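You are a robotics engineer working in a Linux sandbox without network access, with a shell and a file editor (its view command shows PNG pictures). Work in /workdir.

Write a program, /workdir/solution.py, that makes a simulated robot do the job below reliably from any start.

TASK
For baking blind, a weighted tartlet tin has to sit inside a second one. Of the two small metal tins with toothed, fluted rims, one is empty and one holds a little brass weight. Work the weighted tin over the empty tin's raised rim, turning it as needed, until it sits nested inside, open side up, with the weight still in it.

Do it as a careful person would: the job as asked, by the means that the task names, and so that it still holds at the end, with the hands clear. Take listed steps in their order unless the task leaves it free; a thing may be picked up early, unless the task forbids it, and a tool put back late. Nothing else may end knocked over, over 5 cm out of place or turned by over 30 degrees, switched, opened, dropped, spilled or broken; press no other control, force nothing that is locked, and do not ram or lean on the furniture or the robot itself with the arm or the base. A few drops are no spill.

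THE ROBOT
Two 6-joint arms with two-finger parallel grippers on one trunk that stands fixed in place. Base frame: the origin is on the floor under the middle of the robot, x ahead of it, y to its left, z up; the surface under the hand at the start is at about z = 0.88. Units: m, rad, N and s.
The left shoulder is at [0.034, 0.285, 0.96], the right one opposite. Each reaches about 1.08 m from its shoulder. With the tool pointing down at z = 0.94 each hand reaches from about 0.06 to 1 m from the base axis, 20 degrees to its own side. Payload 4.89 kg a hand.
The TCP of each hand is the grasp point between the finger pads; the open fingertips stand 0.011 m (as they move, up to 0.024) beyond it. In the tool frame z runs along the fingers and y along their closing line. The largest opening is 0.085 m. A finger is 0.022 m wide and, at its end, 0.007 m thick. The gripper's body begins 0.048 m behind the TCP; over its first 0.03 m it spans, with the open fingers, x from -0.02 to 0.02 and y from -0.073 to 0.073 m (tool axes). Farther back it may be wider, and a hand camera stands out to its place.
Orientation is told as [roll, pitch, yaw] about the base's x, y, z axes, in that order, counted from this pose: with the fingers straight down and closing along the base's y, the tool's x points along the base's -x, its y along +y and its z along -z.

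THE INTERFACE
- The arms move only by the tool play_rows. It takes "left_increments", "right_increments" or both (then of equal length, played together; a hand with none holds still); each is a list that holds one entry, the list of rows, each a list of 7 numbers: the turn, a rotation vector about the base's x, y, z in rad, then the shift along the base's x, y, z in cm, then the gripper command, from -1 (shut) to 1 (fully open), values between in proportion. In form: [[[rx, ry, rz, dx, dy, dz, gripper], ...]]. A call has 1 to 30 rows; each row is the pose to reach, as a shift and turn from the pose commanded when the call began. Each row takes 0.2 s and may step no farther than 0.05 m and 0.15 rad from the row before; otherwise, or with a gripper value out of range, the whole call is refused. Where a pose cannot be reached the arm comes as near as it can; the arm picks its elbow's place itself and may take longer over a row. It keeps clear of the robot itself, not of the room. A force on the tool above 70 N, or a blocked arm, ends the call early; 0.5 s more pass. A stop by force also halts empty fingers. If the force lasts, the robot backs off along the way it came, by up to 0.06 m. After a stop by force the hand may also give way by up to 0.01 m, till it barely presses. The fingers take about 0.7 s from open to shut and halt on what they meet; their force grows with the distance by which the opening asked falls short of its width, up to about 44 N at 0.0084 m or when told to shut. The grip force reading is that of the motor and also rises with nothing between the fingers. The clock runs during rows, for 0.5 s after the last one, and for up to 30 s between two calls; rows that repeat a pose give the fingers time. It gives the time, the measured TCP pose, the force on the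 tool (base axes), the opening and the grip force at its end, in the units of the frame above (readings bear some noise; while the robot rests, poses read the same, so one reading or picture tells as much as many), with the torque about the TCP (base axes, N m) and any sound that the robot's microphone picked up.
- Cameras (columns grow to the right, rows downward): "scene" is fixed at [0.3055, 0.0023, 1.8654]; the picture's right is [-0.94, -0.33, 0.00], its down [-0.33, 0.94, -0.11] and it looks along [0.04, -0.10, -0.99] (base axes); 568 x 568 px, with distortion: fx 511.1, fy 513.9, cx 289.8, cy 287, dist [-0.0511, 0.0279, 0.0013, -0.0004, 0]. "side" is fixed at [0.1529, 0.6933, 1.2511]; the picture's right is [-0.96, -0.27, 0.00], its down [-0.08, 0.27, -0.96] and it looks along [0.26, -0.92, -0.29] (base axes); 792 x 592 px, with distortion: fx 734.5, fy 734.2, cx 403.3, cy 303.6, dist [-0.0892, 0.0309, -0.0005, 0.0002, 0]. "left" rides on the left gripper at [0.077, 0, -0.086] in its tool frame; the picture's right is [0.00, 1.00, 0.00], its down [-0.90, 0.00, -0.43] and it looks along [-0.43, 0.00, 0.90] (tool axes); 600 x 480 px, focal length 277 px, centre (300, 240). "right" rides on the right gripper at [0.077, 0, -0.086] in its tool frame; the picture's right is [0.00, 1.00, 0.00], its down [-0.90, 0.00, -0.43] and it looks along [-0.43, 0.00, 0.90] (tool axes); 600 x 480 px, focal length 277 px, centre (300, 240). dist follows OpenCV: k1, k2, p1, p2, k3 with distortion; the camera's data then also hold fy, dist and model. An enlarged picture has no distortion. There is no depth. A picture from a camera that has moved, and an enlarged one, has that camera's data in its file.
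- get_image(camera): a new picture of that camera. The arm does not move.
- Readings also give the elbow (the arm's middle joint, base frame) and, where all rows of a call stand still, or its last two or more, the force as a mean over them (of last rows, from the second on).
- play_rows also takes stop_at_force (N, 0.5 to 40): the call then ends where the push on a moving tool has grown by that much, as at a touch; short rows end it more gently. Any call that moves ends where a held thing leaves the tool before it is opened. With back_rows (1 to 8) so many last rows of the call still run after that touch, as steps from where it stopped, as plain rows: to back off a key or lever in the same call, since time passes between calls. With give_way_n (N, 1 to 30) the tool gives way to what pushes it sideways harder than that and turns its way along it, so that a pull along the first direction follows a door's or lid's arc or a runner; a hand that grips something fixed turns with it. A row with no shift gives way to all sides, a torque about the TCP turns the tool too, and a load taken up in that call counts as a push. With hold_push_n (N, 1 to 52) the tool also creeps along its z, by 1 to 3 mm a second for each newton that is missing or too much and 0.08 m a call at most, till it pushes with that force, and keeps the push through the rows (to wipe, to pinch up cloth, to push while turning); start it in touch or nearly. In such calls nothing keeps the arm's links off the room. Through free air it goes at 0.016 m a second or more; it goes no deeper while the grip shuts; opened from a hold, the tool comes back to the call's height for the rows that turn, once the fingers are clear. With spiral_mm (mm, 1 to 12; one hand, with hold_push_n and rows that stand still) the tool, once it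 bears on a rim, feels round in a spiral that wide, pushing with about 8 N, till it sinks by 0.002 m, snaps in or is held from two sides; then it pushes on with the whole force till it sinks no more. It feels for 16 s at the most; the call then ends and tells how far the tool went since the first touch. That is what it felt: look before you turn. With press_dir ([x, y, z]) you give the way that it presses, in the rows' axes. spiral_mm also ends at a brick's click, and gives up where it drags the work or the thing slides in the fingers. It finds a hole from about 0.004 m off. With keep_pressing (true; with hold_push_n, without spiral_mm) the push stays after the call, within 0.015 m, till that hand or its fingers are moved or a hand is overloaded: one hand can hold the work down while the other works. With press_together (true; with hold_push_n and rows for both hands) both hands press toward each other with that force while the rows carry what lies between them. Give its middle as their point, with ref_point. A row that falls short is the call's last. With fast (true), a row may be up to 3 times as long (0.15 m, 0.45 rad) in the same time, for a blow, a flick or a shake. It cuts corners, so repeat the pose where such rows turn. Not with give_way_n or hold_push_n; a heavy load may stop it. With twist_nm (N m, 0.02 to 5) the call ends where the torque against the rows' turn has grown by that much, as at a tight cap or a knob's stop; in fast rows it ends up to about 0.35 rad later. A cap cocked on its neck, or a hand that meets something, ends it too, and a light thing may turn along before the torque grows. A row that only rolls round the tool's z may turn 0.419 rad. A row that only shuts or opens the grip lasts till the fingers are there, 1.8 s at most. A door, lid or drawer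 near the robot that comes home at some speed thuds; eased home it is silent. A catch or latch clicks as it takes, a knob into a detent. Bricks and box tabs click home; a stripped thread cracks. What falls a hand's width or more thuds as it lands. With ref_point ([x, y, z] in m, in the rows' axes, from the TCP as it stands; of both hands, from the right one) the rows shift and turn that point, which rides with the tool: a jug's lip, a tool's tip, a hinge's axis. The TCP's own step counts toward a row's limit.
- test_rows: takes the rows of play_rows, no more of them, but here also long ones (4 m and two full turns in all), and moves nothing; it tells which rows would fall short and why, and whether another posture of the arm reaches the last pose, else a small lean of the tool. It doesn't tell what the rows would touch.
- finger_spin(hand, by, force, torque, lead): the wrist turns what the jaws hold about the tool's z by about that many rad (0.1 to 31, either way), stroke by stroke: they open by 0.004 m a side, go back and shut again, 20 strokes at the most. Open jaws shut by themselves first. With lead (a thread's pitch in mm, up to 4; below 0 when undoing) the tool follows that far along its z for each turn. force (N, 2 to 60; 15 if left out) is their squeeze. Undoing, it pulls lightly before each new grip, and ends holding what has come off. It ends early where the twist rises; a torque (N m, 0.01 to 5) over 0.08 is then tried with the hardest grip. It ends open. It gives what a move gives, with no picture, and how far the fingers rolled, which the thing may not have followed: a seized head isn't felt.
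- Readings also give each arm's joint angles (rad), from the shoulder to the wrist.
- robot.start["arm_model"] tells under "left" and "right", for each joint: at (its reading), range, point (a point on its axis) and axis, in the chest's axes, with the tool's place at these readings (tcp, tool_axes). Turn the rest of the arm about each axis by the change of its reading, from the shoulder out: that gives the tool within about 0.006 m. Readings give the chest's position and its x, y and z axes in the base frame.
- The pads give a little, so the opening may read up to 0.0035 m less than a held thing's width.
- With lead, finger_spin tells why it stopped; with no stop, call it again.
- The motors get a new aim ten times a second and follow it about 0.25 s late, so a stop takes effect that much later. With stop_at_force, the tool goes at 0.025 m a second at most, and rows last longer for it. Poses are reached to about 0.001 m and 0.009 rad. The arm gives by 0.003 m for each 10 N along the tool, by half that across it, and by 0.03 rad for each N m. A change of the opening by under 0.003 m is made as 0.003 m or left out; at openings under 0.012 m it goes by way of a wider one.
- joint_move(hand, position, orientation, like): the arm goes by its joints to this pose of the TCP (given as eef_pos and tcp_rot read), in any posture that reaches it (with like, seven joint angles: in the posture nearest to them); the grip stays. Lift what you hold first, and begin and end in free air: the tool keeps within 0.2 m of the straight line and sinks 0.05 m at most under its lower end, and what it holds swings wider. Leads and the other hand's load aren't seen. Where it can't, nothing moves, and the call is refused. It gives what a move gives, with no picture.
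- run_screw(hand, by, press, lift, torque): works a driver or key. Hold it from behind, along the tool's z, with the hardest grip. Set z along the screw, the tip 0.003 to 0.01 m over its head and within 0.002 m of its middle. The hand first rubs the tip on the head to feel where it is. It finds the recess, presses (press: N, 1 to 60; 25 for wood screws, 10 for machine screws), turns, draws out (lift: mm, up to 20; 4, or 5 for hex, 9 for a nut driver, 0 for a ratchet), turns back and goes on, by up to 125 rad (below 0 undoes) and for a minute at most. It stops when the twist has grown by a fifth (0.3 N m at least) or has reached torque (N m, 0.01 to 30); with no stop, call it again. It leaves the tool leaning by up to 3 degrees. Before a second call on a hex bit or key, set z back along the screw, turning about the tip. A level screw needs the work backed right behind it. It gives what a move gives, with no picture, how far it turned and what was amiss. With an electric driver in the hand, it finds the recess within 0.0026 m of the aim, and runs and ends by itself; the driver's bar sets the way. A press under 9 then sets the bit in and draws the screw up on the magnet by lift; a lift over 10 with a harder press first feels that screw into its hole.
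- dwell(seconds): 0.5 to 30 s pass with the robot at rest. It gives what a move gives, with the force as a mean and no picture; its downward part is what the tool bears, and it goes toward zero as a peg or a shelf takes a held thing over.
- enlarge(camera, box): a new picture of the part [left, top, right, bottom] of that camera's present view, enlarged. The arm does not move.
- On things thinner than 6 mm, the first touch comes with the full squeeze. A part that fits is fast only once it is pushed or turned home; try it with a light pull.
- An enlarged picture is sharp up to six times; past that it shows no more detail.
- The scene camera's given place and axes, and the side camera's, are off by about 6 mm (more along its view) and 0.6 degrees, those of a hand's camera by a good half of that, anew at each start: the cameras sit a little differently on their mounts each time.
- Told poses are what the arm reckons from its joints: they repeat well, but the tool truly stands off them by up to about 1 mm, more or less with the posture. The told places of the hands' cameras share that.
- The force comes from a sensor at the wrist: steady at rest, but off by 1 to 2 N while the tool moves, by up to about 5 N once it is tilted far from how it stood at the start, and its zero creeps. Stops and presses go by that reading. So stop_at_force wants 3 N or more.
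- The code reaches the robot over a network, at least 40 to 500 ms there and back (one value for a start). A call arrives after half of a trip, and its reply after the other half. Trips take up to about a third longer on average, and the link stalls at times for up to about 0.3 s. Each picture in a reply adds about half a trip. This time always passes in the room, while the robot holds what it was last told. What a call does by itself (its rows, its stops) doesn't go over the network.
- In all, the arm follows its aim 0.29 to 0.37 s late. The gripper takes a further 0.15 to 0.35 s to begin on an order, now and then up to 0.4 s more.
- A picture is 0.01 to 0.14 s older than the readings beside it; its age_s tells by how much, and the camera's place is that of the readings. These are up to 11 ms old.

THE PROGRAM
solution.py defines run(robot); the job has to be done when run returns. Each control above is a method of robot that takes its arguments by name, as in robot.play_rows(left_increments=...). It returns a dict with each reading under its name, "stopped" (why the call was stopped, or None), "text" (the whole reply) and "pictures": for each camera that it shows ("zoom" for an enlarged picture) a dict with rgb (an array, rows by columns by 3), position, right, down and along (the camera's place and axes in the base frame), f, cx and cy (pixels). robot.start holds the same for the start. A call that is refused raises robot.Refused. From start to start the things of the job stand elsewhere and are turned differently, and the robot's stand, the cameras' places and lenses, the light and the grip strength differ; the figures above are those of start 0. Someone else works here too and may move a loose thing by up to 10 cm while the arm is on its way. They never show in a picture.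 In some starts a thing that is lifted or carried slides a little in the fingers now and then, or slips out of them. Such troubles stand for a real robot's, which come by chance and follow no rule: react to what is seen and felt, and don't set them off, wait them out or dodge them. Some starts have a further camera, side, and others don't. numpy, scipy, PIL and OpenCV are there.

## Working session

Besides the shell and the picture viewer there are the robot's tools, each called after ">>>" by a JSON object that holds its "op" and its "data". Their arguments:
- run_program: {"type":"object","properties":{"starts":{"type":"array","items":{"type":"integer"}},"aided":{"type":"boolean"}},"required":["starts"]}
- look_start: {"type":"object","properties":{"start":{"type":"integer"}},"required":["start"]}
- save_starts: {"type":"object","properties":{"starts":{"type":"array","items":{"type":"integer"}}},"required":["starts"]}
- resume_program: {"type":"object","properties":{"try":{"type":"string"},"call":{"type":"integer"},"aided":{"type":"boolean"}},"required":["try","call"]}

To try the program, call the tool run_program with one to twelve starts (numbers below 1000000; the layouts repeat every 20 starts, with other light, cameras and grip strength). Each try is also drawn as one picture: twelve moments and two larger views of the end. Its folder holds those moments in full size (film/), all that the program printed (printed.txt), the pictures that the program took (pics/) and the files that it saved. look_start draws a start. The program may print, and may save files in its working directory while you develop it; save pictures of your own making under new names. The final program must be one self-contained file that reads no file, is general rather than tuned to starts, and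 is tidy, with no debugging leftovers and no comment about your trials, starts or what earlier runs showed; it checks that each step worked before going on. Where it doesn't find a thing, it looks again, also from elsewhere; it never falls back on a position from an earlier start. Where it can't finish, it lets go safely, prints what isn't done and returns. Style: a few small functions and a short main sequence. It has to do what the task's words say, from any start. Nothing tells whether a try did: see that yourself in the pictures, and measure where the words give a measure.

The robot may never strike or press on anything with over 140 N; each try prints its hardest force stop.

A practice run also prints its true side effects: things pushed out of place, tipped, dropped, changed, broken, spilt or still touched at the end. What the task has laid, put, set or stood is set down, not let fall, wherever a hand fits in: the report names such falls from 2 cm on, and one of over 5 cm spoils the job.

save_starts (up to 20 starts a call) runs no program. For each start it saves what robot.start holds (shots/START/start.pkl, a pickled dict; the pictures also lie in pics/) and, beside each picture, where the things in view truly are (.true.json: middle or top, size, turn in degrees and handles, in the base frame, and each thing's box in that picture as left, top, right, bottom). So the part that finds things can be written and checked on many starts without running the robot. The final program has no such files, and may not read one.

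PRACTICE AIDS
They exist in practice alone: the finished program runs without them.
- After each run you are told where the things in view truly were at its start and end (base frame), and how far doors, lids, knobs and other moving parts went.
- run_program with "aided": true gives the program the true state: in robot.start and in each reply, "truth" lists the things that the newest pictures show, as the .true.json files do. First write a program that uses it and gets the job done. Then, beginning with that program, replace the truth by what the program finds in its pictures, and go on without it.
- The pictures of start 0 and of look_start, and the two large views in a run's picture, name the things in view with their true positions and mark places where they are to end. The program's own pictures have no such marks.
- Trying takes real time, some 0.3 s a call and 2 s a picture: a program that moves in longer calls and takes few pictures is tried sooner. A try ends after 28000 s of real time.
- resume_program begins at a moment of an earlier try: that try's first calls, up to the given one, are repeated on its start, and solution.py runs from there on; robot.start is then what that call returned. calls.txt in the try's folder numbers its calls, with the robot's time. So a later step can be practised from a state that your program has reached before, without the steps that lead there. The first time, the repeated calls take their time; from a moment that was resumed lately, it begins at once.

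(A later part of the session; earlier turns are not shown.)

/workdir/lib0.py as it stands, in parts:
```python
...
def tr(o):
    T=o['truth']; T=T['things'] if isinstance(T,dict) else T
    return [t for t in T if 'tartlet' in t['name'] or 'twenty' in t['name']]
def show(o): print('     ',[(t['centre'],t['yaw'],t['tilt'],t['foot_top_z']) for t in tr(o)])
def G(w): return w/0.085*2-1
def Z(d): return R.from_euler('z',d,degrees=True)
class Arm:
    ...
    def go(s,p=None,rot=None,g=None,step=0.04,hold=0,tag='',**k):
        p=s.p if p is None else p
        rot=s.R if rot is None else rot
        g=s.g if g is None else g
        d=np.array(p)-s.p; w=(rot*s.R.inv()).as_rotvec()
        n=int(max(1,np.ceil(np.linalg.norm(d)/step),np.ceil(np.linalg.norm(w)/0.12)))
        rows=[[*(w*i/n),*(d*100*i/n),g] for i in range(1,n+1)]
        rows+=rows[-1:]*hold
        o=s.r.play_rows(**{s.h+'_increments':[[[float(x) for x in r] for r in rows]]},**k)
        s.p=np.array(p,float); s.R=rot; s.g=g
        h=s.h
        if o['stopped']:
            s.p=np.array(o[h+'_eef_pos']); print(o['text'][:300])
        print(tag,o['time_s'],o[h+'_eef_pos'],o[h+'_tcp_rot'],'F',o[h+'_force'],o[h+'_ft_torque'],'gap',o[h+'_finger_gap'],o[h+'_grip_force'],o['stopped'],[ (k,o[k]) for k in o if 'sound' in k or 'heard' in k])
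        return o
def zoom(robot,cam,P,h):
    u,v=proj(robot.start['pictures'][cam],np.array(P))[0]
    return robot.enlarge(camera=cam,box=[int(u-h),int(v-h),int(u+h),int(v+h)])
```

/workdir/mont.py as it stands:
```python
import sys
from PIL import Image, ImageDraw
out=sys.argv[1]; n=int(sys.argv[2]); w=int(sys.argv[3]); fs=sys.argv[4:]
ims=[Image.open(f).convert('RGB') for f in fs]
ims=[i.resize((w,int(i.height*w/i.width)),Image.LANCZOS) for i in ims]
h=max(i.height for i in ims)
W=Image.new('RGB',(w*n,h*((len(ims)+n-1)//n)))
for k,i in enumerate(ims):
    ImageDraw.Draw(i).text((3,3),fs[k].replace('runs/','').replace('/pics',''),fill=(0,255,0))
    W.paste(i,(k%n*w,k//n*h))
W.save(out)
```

>>> {"op": "run_program", "data": {"starts": [0], "aided": true}}

```text
start 0: the program ran to its end; ended at 59 s after 54 calls; force stops 0; side effects: none; picture: runs/003_start0/film.png
truly, at the start (base frame, m): fluted tartlet tin middle [0.35, 0.1, 0.889], turned 120.0 degrees; fluted tartlet tin middle [0.417, -0.137, 0.889], turned -121.0 degrees; dial middle [0.57, -0.45, 0.928], turned to 0.0 degrees (shut 0.0, open 355.0); kitchen timer middle [0.57, -0.45, 0.897], turned -90.0 degrees; rice jug middle [0.708, -0.43, 0.925], turned -180.0 degrees; pudding basin middle [0.58, -0.19, 0.908], turned 90.0 degrees; lettuce leaf middle [0.588, 0.29, 0.912], turned 145.0 degrees; apple middle [0.583, 0.094, 0.909], turned 91.0 degrees; five hundred gram weight middle [0.75, -0.22, 0.906], turned -90.0 degrees; lettuce leaf middle [0.608, 0.3, 0.905], turned 120.0 degrees; salad bowl middle [0.61, 0.3, 0.91], turned 90.0 degrees; lettuce leaf middle [0.61, 0.3, 0.893], turned 90.0 degrees; two hundred gram weight middle [0.75, -0.158, 0.899], turned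 -90.0 degrees; twenty gram weight middle [0.35, 0.1, 0.893], turned 90.0 degrees; onion middle [0.586, -0.034, 0.91], turned 90.0 degrees; right balance pan middle [0.91, -0.215, 0.999], turned to -0.0 degrees (shut -12.0, open 12.0)
truly, at the end (base frame, m): fluted tartlet tin middle [0.35, 0.1, 0.889], turned 121.0 degrees; fluted tartlet tin middle [0.417, -0.137, 0.889], turned -121.0 degrees; twenty gram weight middle [0.35, 0.1, 0.893], turned 91.0 degrees; dial middle [0.57, -0.45, 0.928], turned to 0.0 degrees (shut 0.0, open 355.0); apple middle [0.583, 0.094, 0.909], turned 91.0 degrees; kitchen timer middle [0.57, -0.45, 0.897], turned -90.0 degrees; rice jug middle [0.708, -0.43, 0.925], turned -180.0 degrees; pudding basin middle [0.58, -0.19, 0.908], turned 90.0 degrees; onion middle [0.586, -0.034, 0.91], turned 90.0 degrees; five hundred gram weight middle [0.75, -0.22, 0.906], turned -90.0 degrees; lettuce leaf middle [0.588, 0.29, 0.912], turned 145.0 degrees; two hundred gram weight middle [0.75, -0.158, 0.899], turned -90.0 degrees; lettuce leaf middle [0.608, 0.3, 0.905], turned 120.0 degrees; salad bowl middle [0.61, 0.3, 0.91], turned 90.0 degrees; lettuce leaf middle [0.61, 0.3, 0.893], turned 90.0 degrees; right balance pan middle [0.91, -0.215, 0.999], turned to -0.0 degrees (shut -12.0, open 12.0)
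truly, parts that move: dial turns from 0 (shut) to 355 (open) degrees: 0 at the start, 0 to 0 on the way, 0 at the end; right balance pan turns from -12 (shut) to 12 (open) degrees: -0 at the start, -0 to -0 on the way, -0 at the end
.889], -121.0, 0, [0.88, 0.898]), ([0.35, 0.1, 0.893], 91.0, 0, [0.884, 0.902])]
 36.0 [0.3501, 0.0997, 0.9104] [0.0, 0.0, 0.786] F [-0.2, 0.2, -0.2] [-0.02, -0.04, 0.03] gap 0.085 0.1 None []
      [([0.35, 0.1, 0.889], 121.0, 0, [0.88, 0.898]), ([0.417, -0.137, 0.889], -121.0, 0, [0.88, 0.898]), ([0.35, 0.1, 0.893], 91.0, 0, [0.884, 0.902])]
yaw 60 37.6 [0.3501, 0.0997, 0.9104] [0.0, 0.0, 1.044] F [-0.1, 0.1, 0.3] [-0.02, -0.01, 0.02] gap 0.085 0.1 None []
  w 0.07 39.2 [0.3501, 0.0997, 0.9104] [0.0, 0.0, 1.044] F [-0.1, 0.2, 0.2] [-0.03, -0.02, 0.02] gap 0.0698 0.0 None []
  w 0.066 40.8 [0.3501, 0.0997, 0.9104] [0.0, 0.0, 1.044] F [-0.1, 0.0, 0.0] [0.0, 0.0, 0.02] gap 0.0659 0.1 None []
  w 0.062 42.4 [0.3501, 0.0997, 0.9104] [0.0, 0.0, 1.044] F [-0.3, 0.2, 0.1] [-0.04, -0.04, 0.02] gap 0.0619 0.1 None []
  w 0.058 44.0 [0.3501, 0.0997, 0.9104] [0.0, 0.0, 1.044] F [-0.2, 0.1, 0.2] [-0.02, -0.02, 0.01] gap 0.058 0.0 None []
  w 0.054 45.7 [0.3501, 0.0997, 0.9107] [0.0, 0.0, 1.044] F [-0.1, 0.3, 1.0] [-0.03, 0.0, 0.02] gap 0.0576 17.5 None []
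      [([0.35, 0.1, 0.889], 121.0, 0, [0.88, 0.898]), ([0.417, -0.137, 0.889], -121.0, 0, [0.88, 0.898]), ([0.35, 0.1, 0.893], 91.0, 0, [0.884, 0.902])]
 47.5 [0.3501, 0.0997, 0.9107] [0.0, 0.0, 1.042] F [0.1, 0.2, 0.1] [-0.04, 0.01, 0.01] gap 0.0853 0.1 None []
      [([0.35, 0.1, 0.889], 121.0, 0, [0.88, 0.898]), ([0.417, -0.137, 0.889], -121.0, 0, [0.88, 0.898]), ([0.35, 0.1, 0.893], 91.0, 0, [0.884, 0.902])]
yaw -30 51.3 [0.35, 0.0997, 0.9108] [-0.002, 0.0, -0.524] F [-0.4, -0.1, 0.4] [0.01, -0.07, 0.01] gap 0.0853 0.0 None []
  w 0.07 52.7 [0.35, 0.0997, 0.9108] [-0.002, 0.0, -0.522] F [-0.7, -0.3, 0.5] [0.05, -0.1, 0.01] gap 0.0698 0.1 None []
  w 0.066 54.3 [0.35, 0.0996, 0.9108] [-0.002, 0.0, -0.522] F [-0.5, -0.2, 0.6] [0.03, -0.08, 0.01] gap 0.0659 0.0 None []
  w 0.062 55.9 [0.35, 0.1, 0.9112] [-0.002, 0.0, -0.522] F [-0.5, -0.1, 1.0] [0.01, -0.07, 0.01] gap 0.0659 18.8 None []
      [([0.35, 0.1, 0.889], 121.0, 0, [0.88, 0.898]), ([0.417, -0.137, 0.889], -121.0, 0, [0.88, 0.898]), ([0.35, 0.1, 0.893], 91.0, 0, [0.884, 0.902])]
 57.8 [0.35, 0.1001, 0.9113] [-0.002, 0.0, -0.522] F [-0.5, -0.2, 0.3] [0.03, -0.08, 0.01] gap 0.085 0.0 None []
      [([0.35, 0.1, 0.889], 121.0, 0, [0.88, 0.898]), ([0.417, -0.137, 0.889], -121.0, 0, [0.88, 0.898]), ([0.35, 0.1, 0.893], 91.0, 0, [0.884, 0.902])]
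 59.4 [0.3501, 0.0999, 1.0094] [-0.002, -0.001, -0.522] F [-0.3, 0.0, 0.3] [-0.02, -0.07, 0.01] gap 0.085 0.2 None []
```

```bash
cd /workdir; grep -E "^yaw|  w " runs/003_start0/printed.txt | awk '{ if ($1=="yaw") print $1,$2; else print "   ",$2,$(NF-3),$(NF-2)}' | tr '\n' ' ' | sed 's/yaw/\nyaw/g'; python3 mont.py v/m.png 4 480 $(ls runs/003_start0/pics/*zoom.png | head -8)
```

```text
yaw 0     0.07 0.0706 0.1     0.066 0.0662 0.1     0.062 0.0623 0.0     0.058 0.0583 0.1     0.054 0.0572 16.5 
yaw 30     0.07 0.0706 0.1     0.066 0.0662 0.0     0.062 0.0659 18.2 
yaw 15     0.07 0.0698 0.1     0.066 0.0659 0.0     0.062 0.0634 39.9 
yaw 45     0.07 0.0706 0.1     0.066 0.0662 0.0     0.062 0.0641 17.0 
yaw 60     0.07 0.0698 0.0     0.066 0.0659 0.1     0.062 0.0619 0.1     0.058 0.058 0.0     0.054 0.0576 17.5 
yaw -30     0.07 0.0698 0.1     0.066 0.0659 0.0     0.062 0.0659 18.8 
```

View /workdir/v/m.png

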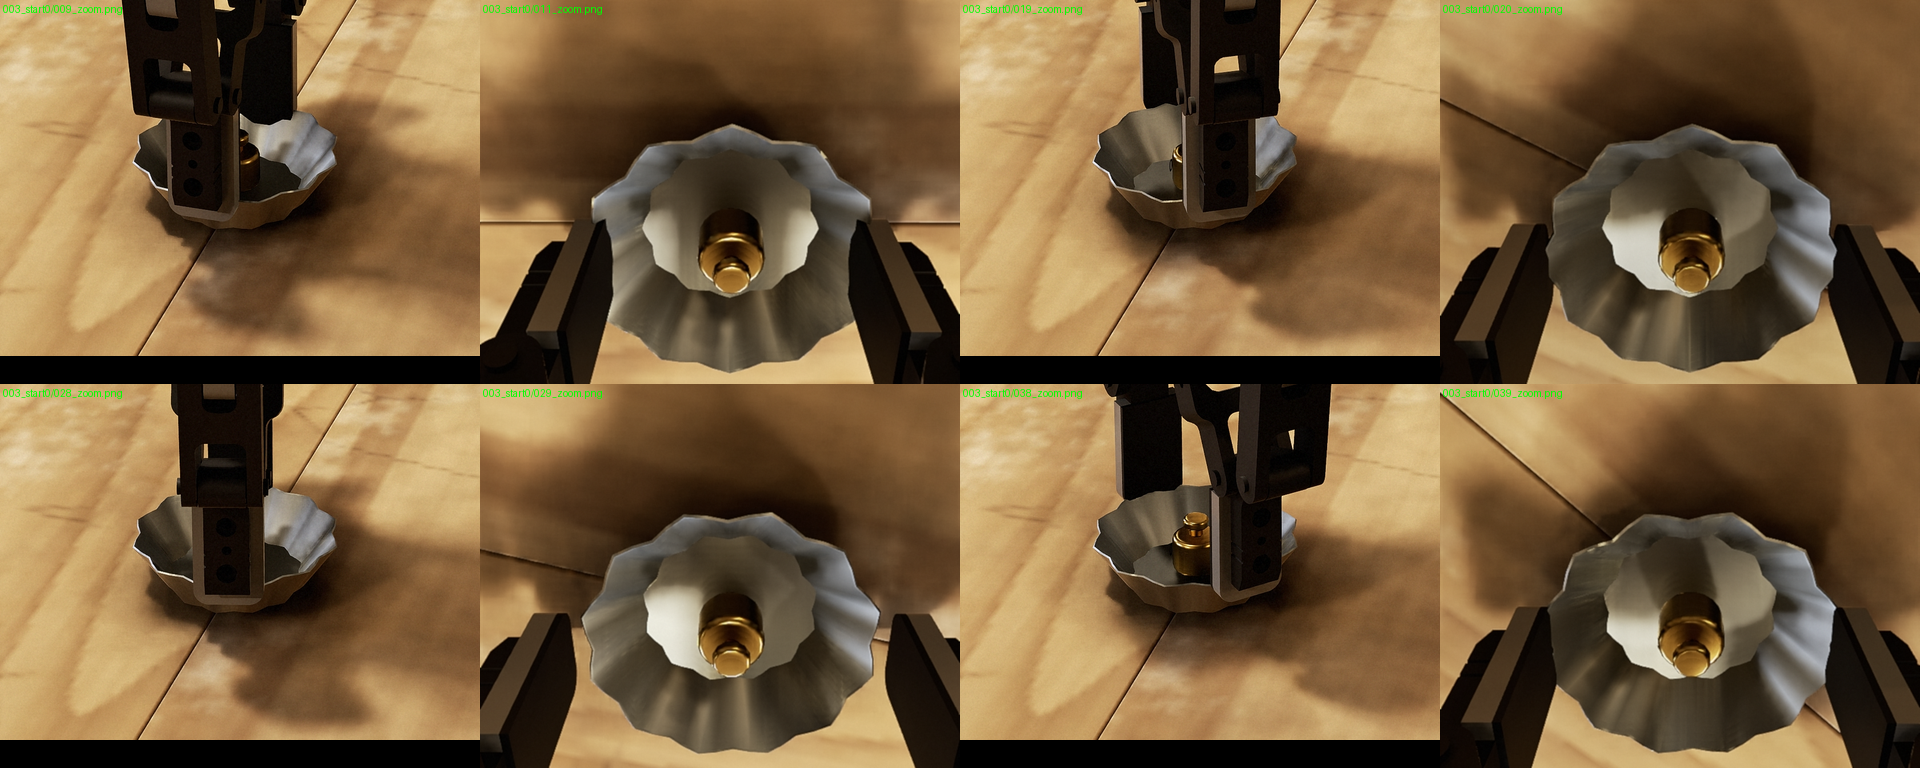

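```bash
cd /workdir; grep -A8 "^yaw 15" runs/003_start0/printed.txt; cat lib0.py > solution.py; cat >> solution.py <<'E'
def run(robot):
    a=Arm(robot,'left')
    T=tr(robot.start)
    c=np.array(T[0]['centre']); e=np.array(T[1]['centre'])
    a.go(c+(0,0,0.08),g=G(0.075))
    z=0.898+0.020-0.006
    a.go([c[0],c[1],z],step=0.02)
    a.go(g=G(0.05),tag='grip')
    a.go([c[0],c[1],z+0.025],step=0.01,tag='lift')
    show(zoom(robot,'side',c+(0,0,0.02),60))
    a.go([e[0],e[1],z+0.025],Z(-1),step=0.02,tag='carry')
    show(zoom(robot,'side',e+(0,0,0.02),50))
    robot.enlarge(camera='left',box=[180,150,420,342])
    for yaw in (29,14,-1):
        a.go([e[0],e[1],z+0.02],Z(yaw),tag='turn')
        o=a.go([e[0],e[1],z],step=0.001,stop_at_force=4,tag='lower')
        print('  seat',o['left_eef_pos'][2]-z)
        show(zoom(robot,'side',e+(0,0,0.02),50))
        robot.enlarge(camera='left',box=[180,150,420,342])
        a.go(g=G(0.075),tag='open')
        p=a.p.copy()
        a.go(p+(0,0,0.04),tag='up')
        o=zoom(robot,'side',e+(0,0,0.02),50); show(o)
        robot.enlarge(camera='left',box=[180,150,420,342])
        if yaw==-1: break
        top=max(t['foot_top_z'][1] for t in tr(o) if 'tart' in t['name'])
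        a.go([e[0],e[1],top+0.014],step=0.02)
        a.go(g=G(0.05),tag='grip')
    a.go(e+(0,0,0.12))
E
```

```text
yaw 15 21.2 [0.3503, 0.0999, 0.9111] [0.0, 0.0, 0.259] F [-0.5, -0.1, 0.6] [0.03, -0.05, 0.01] gap 0.085 0.1 None []
  w 0.07 22.8 [0.3503, 0.0999, 0.9111] [0.0, 0.0, 0.261] F [-0.6, 0.1, 0.9] [0.01, -0.08, 0.01] gap 0.0698 0.1 None []
  w 0.066 24.4 [0.3503, 0.0999, 0.9111] [0.0, 0.0, 0.261] F [-0.7, 0.0, 0.6] [0.02, -0.08, 0.01] gap 0.0659 0.0 None []
  w 0.062 26.0 [0.3504, 0.0999, 0.9114] [0.0, 0.0, 0.259] F [-0.5, -0.1, 0.9] [0.01, -0.09, 0.01] gap 0.0634 39.9 None []
      [([0.35, 0.1, 0.889], 121.0, 0, [0.88, 0.898]), ([0.417, -0.137, 0.889], -121.0, 0, [0.88, 0.898]), ([0.35, 0.1, 0.893], 91.0, 0, [0.884, 0.902])]
 27.8 [0.3503, 0.0999, 0.9113] [0.0, 0.0, 0.259] F [-0.5, 0.0, 0.5] [0.01, -0.06, 0.01] gap 0.0853 0.0 None []
      [([0.35, 0.1, 0.889], 121.0, 0, [0.88, 0.898]), ([0.417, -0.137, 0.889], -121.0, 0, [0.88, 0.898]), ([0.35, 0.1, 0.893], 91.0, 0, [0.884, 0.902])]
yaw 45 29.8 [0.3502, 0.0999, 0.9113] [0.0, 0.0, 0.786] F [0.0, 0.3, 0.2] [-0.03, 0.0, 0.04] gap 0.0853 0.0 None []
  w 0.07 31.2 [0.3502, 0.0999, 0.9113] [0.0, 0.0, 0.786] F [-0.3, 0.3, 0.4] [-0.02, -0.05, 0.03] gap 0.0706 0.1 None []
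```

>>> {"op": "run_program", "data": {"starts": [0], "aided": true}}

```text
start 0: the program ran to its end; ended at 43 s after 37 calls; force stops 0; side effects: none; picture: runs/004_start0/film.png
truly, at the start (base frame, m): fluted tartlet tin middle [0.35, 0.1, 0.889], turned 120.0 degrees; fluted tartlet tin middle [0.417, -0.137, 0.889], turned -121.0 degrees; dial middle [0.57, -0.45, 0.928], turned to 0.0 degrees (shut 0.0, open 355.0); kitchen timer middle [0.57, -0.45, 0.897], turned -90.0 degrees; rice jug middle [0.708, -0.43, 0.925], turned -180.0 degrees; pudding basin middle [0.58, -0.19, 0.908], turned 90.0 degrees; lettuce leaf middle [0.588, 0.29, 0.912], turned 145.0 degrees; apple middle [0.583, 0.094, 0.909], turned 91.0 degrees; five hundred gram weight middle [0.75, -0.22, 0.906], turned -90.0 degrees; lettuce leaf middle [0.608, 0.3, 0.905], turned 120.0 degrees; salad bowl middle [0.61, 0.3, 0.91], turned 90.0 degrees; lettuce leaf middle [0.61, 0.3, 0.893], turned 90.0 degrees; two hundred gram weight middle [0.75, -0.158, 0.899], turned -90.0 degrees; twenty gram weight middle [0.35, 0.1, 0.893], turned 90.0 degrees; onion middle [0.586, -0.034, 0.91], turned 90.0 degrees; right balance pan middle [0.91, -0.215, 0.999], turned to -0.0 degrees (shut -12.0, open 12.0)
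truly, at the end (base frame, m): fluted tartlet tin middle [0.417, -0.137, 0.9], turned 119.0 degrees; fluted tartlet tin middle [0.417, -0.137, 0.889], turned -122.0 degrees; twenty gram weight middle [0.417, -0.137, 0.904], turned 89.0 degrees; pudding basin middle [0.58, -0.19, 0.908], turned 90.0 degrees; onion middle [0.586, -0.034, 0.91], turned 90.0 degrees; dial middle [0.57, -0.45, 0.928], turned to 0.0 degrees (shut 0.0, open 355.0); kitchen timer middle [0.57, -0.45, 0.897], turned -90.0 degrees; rice jug middle [0.708, -0.43, 0.925], turned -180.0 degrees; five hundred gram weight middle [0.75, -0.22, 0.906], turned -90.0 degrees; apple middle [0.583, 0.094, 0.909], turned 91.0 degrees; two hundred gram weight middle [0.75, -0.158, 0.899], turned -90.0 degrees; hundred gram weight middle [0.75, -0.096, 0.895], turned -90.0 degrees; right balance pan middle [0.91, -0.215, 0.999], turned to -0.0 degrees (shut -12.0, open 12.0); fifty gram weight middle [0.75, -0.034, 0.892], turned -90.0 degrees; kitchen scale tare button middle [0.844, -0.485, 0.899], slid to -0.0 (shut 0.0, open 0.002); nutcracker lever middle [0.62, -0.75, 1.122], turned to -95.0 degrees (shut -95.0, open 3.0)
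truly, parts that move: dial turns from 0 (shut) to 355 (open) degrees: 0 at the start, 0 to 0 on the way, 0 at the end; right balance pan turns from -12 (shut) to 12 (open) degrees: -0 at the start, -0 to -0 on the way, -0 at the end; kitchen scale tare button slides from 0 (shut) to 2 (open) mm: -0 at the start, -0 to -0 on the way, -0 at the end; nutcracker lever turns from -95 (shut) to 3 (open) degrees: -95 at the start, -95 to -95 on the way, -95 at the end
lower 27.6 [0.4172, -0.1373, 0.9225] [0.0, -0.002, 0.244] F [0.0, 0.2, 1.0] [-0.02, 0.0, 0.01] gap 0.0572 26.2 stopped in row 14 (left hand): the force on the tool changed by as much as was asked; the commanded pose now lies on the row's line, as far along as the tool got []
  seat 0.010499999999999954
      [([0.417, -0.137, 0.9], 134.0, 0, [0.891, 0.909]), ([0.417, -0.137, 0.889], -121.0, 0, [0.88, 0.898]), ([0.417, -0.137, 0.904], 104.0, 0, [0.895, 0.913])]
open 29.6 [0.4172, -0.1373, 0.9226] [0.0, -0.002, 0.244] F [-0.1, 0.3, 0.4] [-0.03, -0.02, 0.01] gap 0.0756 0.1 None []
up 30.8 [0.4169, -0.1372, 0.9627] [0.0, -0.002, 0.244] F [-0.2, 0.1, -0.3] [-0.01, -0.03, 0.02] gap 0.0756 0.1 None []
      [([0.417, -0.137, 0.9], 134.0, 0, [0.891, 0.909]), ([0.417, -0.137, 0.889], -121.0, 0, [0.88, 0.898]), ([0.417, -0.137, 0.904], 104.0, 0, [0.895, 0.913])]
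 32.5 [0.417, -0.1368, 0.9227] [0.0, -0.002, 0.244] F [-0.2, 0.0, 0.8] [0.0, -0.03, 0.03] gap 0.0756 0.0 None []
grip 33.9 [0.417, -0.1368, 0.9228] [0.0, -0.002, 0.244] F [-0.4, -0.2, 0.8] [0.03, -0.07, 0.04] gap 0.0572 26.1 None []
turn 35.3 [0.4168, -0.1366, 0.9322] [0.0, -0.002, -0.019] F [-0.3, 0.3, -0.7] [-0.03, -0.04, 0.02] gap 0.0572 25.9 None []
time_s: 38.6
left_eef_pos: [0.4169, -0.1369, 0.923]
left_tcp_rot: [0.0, -0.002, -0.021]
left_force: [-0.3, -0.2, 0.7]
left_ft_torque: [0.04, -0.01, 0.02]
left_finger_gap: 0.0572
left_grip_force: 25.5
left_joint angles: [0.798, 0.478, 0.0, 1.548, 2.026, 1.573, 0.777]
left_elbow: [0.192, 0.275, 1.3371
lower 38.6 [0.4169, -0.1369, 0.923] [0.0, -0.002, -0.021] F [-0.3, -0.2, 0.7] [0.04, -0.01, 0.02] gap 0.0572 25.5 stopped in row 13 (left hand): the force on the tool changed by as much as was asked; the commanded pose now lies on the row's line, as far along as the tool got []
  seat 0.01100000000000001
      [([0.417, -0.137, 0.9], 119.0, 0, [0.89, 0.909]), ([0.417, -0.137, 0.889], -122.0, 0, [0.88, 0.898]), ([0.417, -0.137, 0.904], 89.0, 0, [0.895, 0.913])]
open 40.5 [0.4169, -0.137, 0.923] [0.0, -0.002, -0.021] F [-0.3, -0.2, 0.1] [0.03, -0.03, 0.02] gap 0.0756 0.0 None []
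up 41.6 [0.417, -0.1369, 0.9631] [0.0, -0.002, -0.021] F [-0.9, 0.2, -0.1] [-0.03, -0.12, 0.0] gap 0.0756 0.2 None []
      [([0.417, -0.137, 0.9], 119.0, 1, [0.89, 0.909]), ([0.417, -0.137, 0.889], -122.0, 0, [0.88, 0.898]), ([0.417, -0.137, 0.904], 89.0, 1, [0.895, 0.913])]
 43.2 [0.4168, -0.1367, 1.0083] [0.0, -0.002, -0.021] F [-0.4, 0.3, -0.5] [-0.04, -0.06, 0.0] gap 0.0756 0.1 None []
```

```bash
cd /workdir; d=$(ls -d runs/* | tail -1); cat $d/printed.txt; python3 mont.py v/m.png 4 480 $(ls $d/pics/*zoom.png)
```

```text
 2.4 [0.3498, 0.0997, 0.9689] [0.002, -0.002, 0.0] F [-0.4, 0.8, 0.1] [-0.12, -0.04, 0.0] gap 0.0752 0.0 None []
 3.8 [0.3498, 0.1001, 0.9122] [0.0, 0.0, -0.002] F [-0.4, 0.0, 0.0] [0.0, -0.05, 0.02] gap 0.0752 0.1 None []
grip 6.0 [0.3497, 0.1, 0.9124] [0.0, 0.0, -0.002] F [-0.6, -0.2, 0.2] [0.02, -0.07, 0.02] gap 0.0572 26.2 None []
lift 7.4 [0.3502, 0.1002, 0.9376] [0.0, 0.0, 0.0] F [-0.2, 0.3, -0.6] [-0.02, -0.04, 0.01] gap 0.0572 25.6 None []
      [([0.35, 0.1, 0.914], 120.0, 0, [0.905, 0.923]), ([0.417, -0.137, 0.889], -121.0, 0, [0.88, 0.898]), ([0.35, 0.1, 0.918], 90.0, 0, [0.909, 0.927])]
carry 11.0 [0.4168, -0.1372, 0.9367] [0.0, -0.001, -0.017] F [0.0, 0.0, -0.6] [-0.01, 0.0, 0.0] gap 0.0572 26.0 None []
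      [([0.417, -0.137, 0.913], 119.0, 0, [0.904, 0.922]), ([0.417, -0.137, 0.889], -121.0, 0, [0.88, 0.898]), ([0.417, -0.137, 0.917], 89.0, 0, [0.908, 0.926])]
turn 13.2 [0.4169, -0.1368, 0.9324] [0.002, -0.002, 0.505] F [0.0, -0.1, -0.5] [0.01, -0.01, 0.01] gap 0.0572 25.9 None []
time_s: 16.3
left_eef_pos: [0.417, -0.1369, 0.9237]
left_tcp_rot: [0.0, -0.002, 0.505]
left_force: [0.3, -0.2, 1.2]
left_ft_torque: [0.03, 0.05, 0.01]
left_finger_gap: 0.0572
left_grip_force: 26.3
left_joint angles: [0.798, 0.478, 0.0, 1.546, 2.023, 1.573, 1.3]
left_elbow: [0.1919, 0.2751, 1.3371]
r
lower 16.3 [0.417, -0.1369, 0.9237] [0.0, -0.002, 0.505] F [0.3, -0.2, 1.2] [0.03, 0.05, 0.01] gap 0.0572 26.3 stopped in row 12 (left hand): the force on the tool changed by as much as was asked; the commanded pose now lies on the row's line, as far along as the tool got []
  seat 0.011699999999999933
      [([0.417, -0.137, 0.9], 149.0, 0, [0.891, 0.909]), ([0.417, -0.137, 0.889], -121.0, 0, [0.88, 0.898]), ([0.417, -0.137, 0.904], 119.0, 0, [0.895, 0.913])]
open 18.4 [0.417, -0.1369, 0.9237] [0.0, -0.002, 0.505] F [-0.1, -0.2, 0.7] [0.04, 0.0, 0.02] gap 0.0756 0.1 None []
up 19.5 [0.4167, -0.1369, 0.9639] [0.0, -0.002, 0.505] F [-0.3, -0.1, -0.4] [0.01, -0.05, -0.01] gap 0.0756 0.0 None []
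      [([0.417, -0.137, 0.9], 149.0, 0, [0.891, 0.909]), ([0.417, -0.137, 0.889], -121.0, 0, [0.88, 0.898]), ([0.417, -0.137, 0.904], 119.0, 0, [0.895, 0.913])]
 21.3 [0.4175, -0.137, 0.9226] [0.0, -0.002, 0.505] F [-0.7, 0.2, 0.7] [-0.02, -0.1, 0.01] gap 0.0756 0.1 None []
grip 22.8 [0.4173, -0.1371, 0.923] [0.0, -0.002, 0.505] F [-0.6, -0.1, 1.1] [0.01, -0.08, 0.01] gap 0.0572 25.8 None []
turn 24.2 [0.4169, -0.137, 0.932] [0.002, -0.002, 0.244] F [-0.6, 0.0, -0.8] [0.0, -0.09, 0.0] gap 0.0572 26.2 None []
time_s: 27.6
left_eef_pos: [0.4172, -0.1373, 0.9225]
left_tcp_rot: [0.0, -0.002, 0.244]
left_force: [0.0, 0.2, 1.0]
left_ft_torque: [-0.02, 0.0, 0.01]
left_finger_gap: 0.0572
left_grip_force: 26.2
left_joint angles: [0.798, 0.48, 0.0, 1.546, 2.026, 1.573, 1.04]
left_elbow: [0.1923, 0.275, 1.337]
rig
lower 27.6 [0.4172, -0.1373, 0.9225] [0.0, -0.002, 0.244] F [0.0, 0.2, 1.0] [-0.02, 0.0, 0.01] gap 0.0572 26.2 stopped in row 14 (left hand): the force on the tool changed by as much as was asked; the commanded pose now lies on the row's line, as far along as the tool got []
  seat 0.010499999999999954
      [([0.417, -0.137, 0.9], 134.0, 0, [0.891, 0.909]), ([0.417, -0.137, 0.889], -121.0, 0, [0.88, 0.898]), ([0.417, -0.137, 0.904], 104.0, 0, [0.895, 0.913])]
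open 29.6 [0.4172, -0.1373, 0.9226] [0.0, -0.002, 0.244] F [-0.1, 0.3, 0.4] [-0.03, -0.02, 0.01] gap 0.0756 0.1 None []
up 30.8 [0.4169, -0.1372, 0.9627] [0.0, -0.002, 0.244] F [-0.2, 0.1, -0.3] [-0.01, -0.03, 0.02] gap 0.0756 0.1 None []
      [([0.417, -0.137, 0.9], 134.0, 0, [0.891, 0.909]), ([0.417, -0.137, 0.889], -121.0, 0, [0.88, 0.898]), ([0.417, -0.137, 0.904], 104.0, 0, [0.895, 0.913])]
 32.5 [0.417, -0.1368, 0.9227] [0.0, -0.002, 0.244] F [-0.2, 0.0, 0.8] [0.0, -0.03, 0.03] gap 0.0756 0.0 None []
grip 33.9 [0.417, -0.1368, 0.9228] [0.0, -0.002, 0.244] F [-0.4, -0.2, 0.8] [0.03, -0.07, 0.04] gap 0.0572 26.1 None []
turn 35.3 [0.4168, -0.1366, 0.9322] [0.0, -0.002, -0.019] F [-0.3, 0.3, -0.7] [-0.03, -0.04, 0.02] gap 0.0572 25.9 None []
time_s: 38.6
left_eef_pos: [0.4169, -0.1369, 0.923]
left_tcp_rot: [0.0, -0.002, -0.021]
left_force: [-0.3, -0.2, 0.7]
left_ft_torque: [0.04, -0.01, 0.02]
left_finger_gap: 0.0572
left_grip_force: 25.5
left_joint angles: [0.798, 0.478, 0.0, 1.548, 2.026, 1.573, 0.777]
left_elbow: [0.192, 0.275, 1.3371
lower 38.6 [0.4169, -0.1369, 0.923] [0.0, -0.002, -0.021] F [-0.3, -0.2, 0.7] [0.04, -0.01, 0.02] gap 0.0572 25.5 stopped in row 13 (left hand): the force on the tool changed by as much as was asked; the commanded pose now lies on the row's line, as far along as the tool got []
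  seat 0.01100000000000001
      [([0.417, -0.137, 0.9], 119.0, 0, [0.89, 0.909]), ([0.417, -0.137, 0.889], -122.0, 0, [0.88, 0.898]), ([0.417, -0.137, 0.904], 89.0, 0, [0.895, 0.913])]
open 40.5 [0.4169, -0.137, 0.923] [0.0, -0.002, -0.021] F [-0.3, -0.2, 0.1] [0.03, -0.03, 0.02] gap 0.0756 0.0 None []
up 41.6 [0.417, -0.1369, 0.9631] [0.0, -0.002, -0.021] F [-0.9, 0.2, -0.1] [-0.03, -0.12, 0.0] gap 0.0756 0.2 None []
      [([0.417, -0.137, 0.9], 119.0, 1, [0.89, 0.909]), ([0.417, -0.137, 0.889], -122.0, 0, [0.88, 0.898]), ([0.417, -0.137, 0.904], 89.0, 1, [0.895, 0.913])]
 43.2 [0.4168, -0.1367, 1.0083] [0.0, -0.002, -0.021] F [-0.4, 0.3, -0.5] [-0.04, -0.06, 0.0] gap 0.0756 0.1 None []
```

View /workdir/v/m.png

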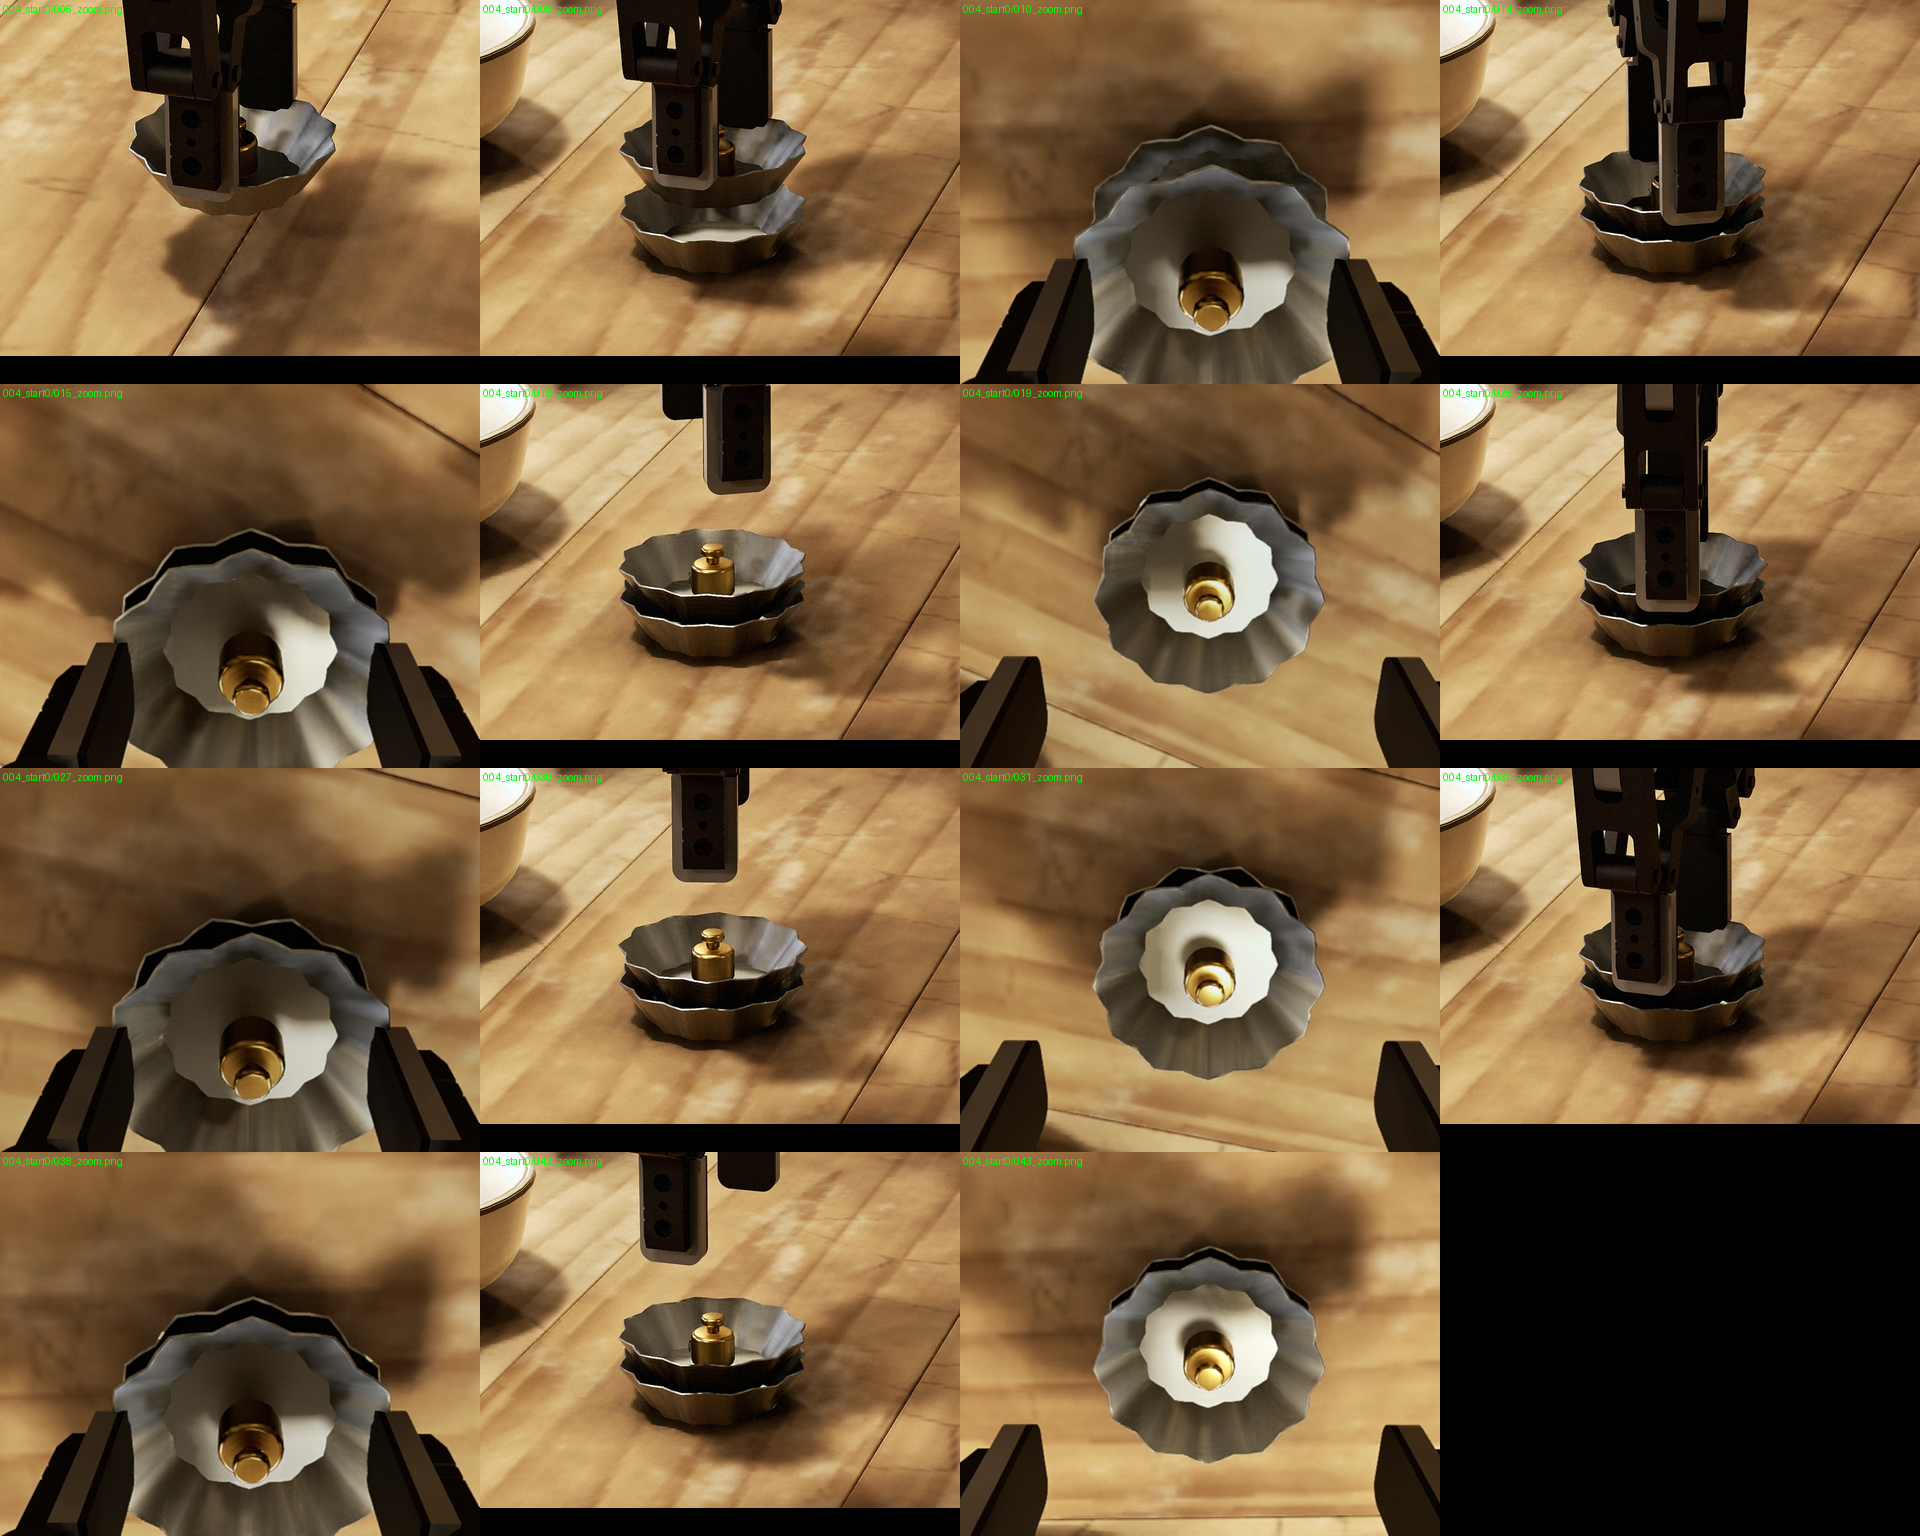

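```bash
cd /workdir; sed -i "s/; print(o\['text'\]\[:300\])//; s/,o\['stopped'\],\[ (k/,(o['stopped'] or '')[:18],[ (k/" lib0.py; cat lib0.py > solution.py; cat >> solution.py <<'E'
def run(robot):
    a=Arm(robot,'left')
    T=tr(robot.start)
    c=np.array(T[0]['centre']); e=np.array(T[1]['centre'])
    a.go(c+(0,0,0.08),g=G(0.075))
    z=0.898+0.020-0.004
    a.go([c[0],c[1],z],step=0.02)
    a.go(g=G(0.05),tag='grip')
    a.go([c[0],c[1],z+0.003],step=0.01,tag='lift')
    o=a.go([c[0],c[1],z-0.003],step=0.0004,stop_at_force=3,tag='table')
    z0=o['left_eef_pos'][2]
    a.go([c[0],c[1],z+0.025],step=0.01,tag='lift')
    a.go([e[0],e[1],z+0.025],Z(-1),step=0.02,tag='carry')
    for yaw in list(range(-41,40,5))+[49,59,69,79,89,119]:
        a.go([e[0],e[1],z+0.015],tag='up')
        a.go([e[0],e[1],z+0.015],Z(yaw),tag='turn')
        o=a.go([e[0],e[1],z+0.0035],step=0.0004,stop_at_force=3,tag='lower')
        print('SEAT',yaw,round((o['left_eef_pos'][2]-z0)*1000,1),o['left_force'],[(t['centre'],t['yaw'],t['tilt']) for t in tr(o)][:2])
    a.go([e[0],e[1],z+0.015],tag='up')
    a.go([e[0],e[1],z+0.015],Z(-1),tag='turn')
    o=a.go([e[0],e[1],z+0.0035],step=0.0004,stop_at_force=3,tag='lower')
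    for F in (4,10):
        rows=[[0,0,float(0.1*np.sin(i*0.7)),float(0.1*np.sin(i)),float(0.1*np.cos(i)),0,a.g] for i in range(20)]+[[0,0,0,0,0,0,a.g]]*2
        o=robot.play_rows(left_increments=[rows],hold_push_n=F)
        print('PUSH',F,round((o['left_eef_pos'][2]-z0)*1000,1),o['left_force'],[(t['centre'],t['yaw'],t['tilt']) for t in tr(o)][:2])
    a.p=np.array(o['left_eef_pos'])
    a.go(g=G(0.075),tag='open')
    a.go(a.p+(0,0,0.04),tag='up')
    o=zoom(robot,'side',e+(0,0,0.02),50); show(o)
E
```

```text
(no output)
```

>>> {"op": "run_program", "data": {"starts": [0], "aided": true}}

```text
start 0: the program ran to its end; ended at 242 s after 84 calls; force stops 0; side effects: none; picture: runs/005_start0/film.png
truly, at the start (base frame, m): fluted tartlet tin middle [0.35, 0.1, 0.889], turned 120.0 degrees; fluted tartlet tin middle [0.417, -0.137, 0.889], turned -121.0 degrees; dial middle [0.57, -0.45, 0.928], turned to 0.0 degrees (shut 0.0, open 355.0); kitchen timer middle [0.57, -0.45, 0.897], turned -90.0 degrees; rice jug middle [0.708, -0.43, 0.925], turned -180.0 degrees; pudding basin middle [0.58, -0.19, 0.908], turned 90.0 degrees; lettuce leaf middle [0.588, 0.29, 0.912], turned 145.0 degrees; apple middle [0.583, 0.094, 0.909], turned 91.0 degrees; five hundred gram weight middle [0.75, -0.22, 0.906], turned -90.0 degrees; lettuce leaf middle [0.608, 0.3, 0.905], turned 120.0 degrees; salad bowl middle [0.61, 0.3, 0.91], turned 90.0 degrees; lettuce leaf middle [0.61, 0.3, 0.893], turned 90.0 degrees; two hundred gram weight middle [0.75, -0.158, 0.899], turned -90.0 degrees; twenty gram weight middle [0.35, 0.1, 0.893], turned 90.0 degrees; onion middle [0.586, -0.034, 0.91], turned 90.0 degrees; right balance pan middle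 [0.91, -0.215, 0.999], turned to -0.0 degrees (shut -12.0, open 12.0)
truly, at the end (base frame, m): fluted tartlet tin middle [0.35, 0.092, 0.889], turned 120.0 degrees; fluted tartlet tin middle [0.417, -0.163, 0.889], turned -121.0 degrees; pudding basin middle [0.58, -0.19, 0.908], turned 90.0 degrees; onion middle [0.586, -0.034, 0.91], turned 90.0 degrees; dial middle [0.57, -0.45, 0.928], turned to 0.0 degrees (shut 0.0, open 355.0); twenty gram weight middle [0.35, 0.091, 0.893], turned 90.0 degrees; kitchen timer middle [0.57, -0.45, 0.897], turned -90.0 degrees; rice jug middle [0.708, -0.43, 0.925], turned -180.0 degrees; apple middle [0.583, 0.094, 0.909], turned 91.0 degrees; five hundred gram weight middle [0.75, -0.22, 0.906], turned -90.0 degrees; two hundred gram weight middle [0.75, -0.158, 0.899], turned -90.0 degrees; hundred gram weight middle [0.75, -0.096, 0.895], turned -90.0 degrees; fifty gram weight middle [0.75, -0.034, 0.892], turned -90.0 degrees; right balance pan middle [0.91, -0.215, 0.999], turned to -0.0 degrees (shut -12.0, open 12.0); kitchen scale tare button middle [0.844, -0.485, 0.899], slid to -0.0 (shut 0.0, open 0.002); nutcracker lever middle [0.62, -0.75, 1.122], turned to -95.0 degrees (shut -95.0, open 3.0)
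truly, parts that move: dial turns from 0 (shut) to 355 (open) degrees: 0 at the start, 0 to 0 on the way, 0 at the end; right balance pan turns from -12 (shut) to 12 (open) degrees: -0 at the start, -0 to -0 on the way, -0 at the end; kitchen scale tare button slides from 0 (shut) to 2 (open) mm: -0 at the start, -0 to -0 on the way, -0 at the end; nutcracker lever turns from -95 (shut) to 3 (open) degrees: -95 at the start, -95 to -95 on the way, -95 at the end
.9185] [0.0, -0.002, 1.199] F [0.2, 0.0, 2.5] [-0.01, -0.09, 0.02] gap 0.05 0.7  []
SEAT 69 5.8 [0.2, 0.0, 2.5] [([0.35, 0.092, 0.889], 120.0, 0), ([0.418, -0.145, 0.889], -120.0, 1)]
up 189.4 [0.4169, -0.1366, 0.9284] [0.004, -0.002, 1.199] F [-0.9, 0.1, -0.4] [0.01, -0.11, 0.01] gap 0.05 0.0  []
turn 190.5 [0.4169, -0.1367, 0.9284] [0.003, -0.001, 1.379] F [-0.3, -0.1, -0.1] [0.04, -0.04, 0.01] gap 0.05 0.0  []
lower 197.1 [0.4171, -0.1368, 0.9187] [0.002, -0.001, 1.378] F [-0.4, 0.1, 2.3] [0.01, -0.08, 0.03] gap 0.05 0.6  []
SEAT 79 6.0 [-0.4, 0.1, 2.3] [([0.35, 0.092, 0.889], 120.0, 0), ([0.418, -0.145, 0.889], -120.0, 0)]
up 198.1 [0.4168, -0.1367, 0.9291] [0.003, -0.001, 1.378] F [-0.3, 0.1, -0.2] [-0.01, -0.02, 0.0] gap 0.05 0.0  []
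turn 199.3 [0.4168, -0.1368, 0.9293] [0.003, -0.002, 1.553] F [-0.3, 0.0, -0.3] [0.03, -0.06, 0.01] gap 0.05 0.1  []
lower 206.1 [0.4169, -0.1371, 0.9188] [0.003, -0.002, 1.551] F [0.0, -0.1, 1.0] [0.04, -0.03, 0.03] gap 0.05 0.2 stopped in row 29  []
SEAT 89 6.1 [0.0, -0.1, 1.0] [([0.35, 0.092, 0.889], 120.0, 0), ([0.418, -0.145, 0.889], -120.0, 0)]
up 207.1 [0.4169, -0.1373, 0.9291] [0.003, -0.002, 1.551] F [-0.2, 0.1, -0.6] [0.0, -0.02, 0.01] gap 0.05 0.1  []
turn 208.8 [0.4169, -0.1373, 0.929] [0.003, -0.002, 2.078] F [-0.5, 0.1, -0.5] [0.0, -0.08, 0.01] gap 0.05 0.1  []
lower 215.4 [0.4178, -0.1369, 0.9183] [0.005, -0.002, 2.077] F [-0.6, 0.2, 2.1] [-0.01, 0.04, 0.02] gap 0.05 0.3  []
SEAT 119 5.6 [-0.6, 0.2, 2.1] [([0.35, 0.092, 0.889], 120.0, 0), ([0.418, -0.145, 0.889], -120.0, 1)]
up 216.4 [0.4175, -0.1368, 0.9287] [0.003, -0.002, 2.077] F [0.3, 0.5, -0.2] [-0.07, 0.05, -0.01] gap 0.05 0.1  []
turn 220.8 [0.4172, -0.1368, 0.9288] [0.004, -0.002, -0.019] F [-0.3, 0.3, 0.0] [-0.05, -0.03, 0.01] gap 0.05 0.1  []
lower 227.3 [0.4172, -0.1373, 0.9181] [0.003, -0.002, -0.017] F [0.0, 0.0, 0.3] [0.01, 0.0, 0.02] gap 0.05 0.2  []
PUSH 4 -7.6 [1.5, 0.1, 4.2] [([0.35, 0.092, 0.889], 120.0, 0), ([0.418, -0.152, 0.889], -121.0, 0)]
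PUSH 10 -10.0 [0.1, -1.9, 10.4] [([0.35, 0.092, 0.889], 120.0, 0), ([0.418, -0.148, 0.889], -122.0, 0)]
open 240.1 [0.418, -0.1383, 0.9029] [-0.014, -0.004, -0.017] F [-0.2, 0.2, -0.4] [-0.02, -0.01, 0.02] gap 0.0752 0.1  []
up 241.3 [0.4174, -0.1368, 0.9375] [-0.002, 0.002, -0.017] F [-0.4, 0.3, -0.7] [-0.04, -0.08, 0.01] gap 0.0752 0.0  []
      [([0.35, 0.092, 0.889], 120.0, 0, [0.88, 0.898]), ([0.417, -0.163, 0.889], -121.0, 0, [0.88, 0.898]), ([0.35, 0.091, 0.893], 90.0, 0, [0.884, 0.902])]
```

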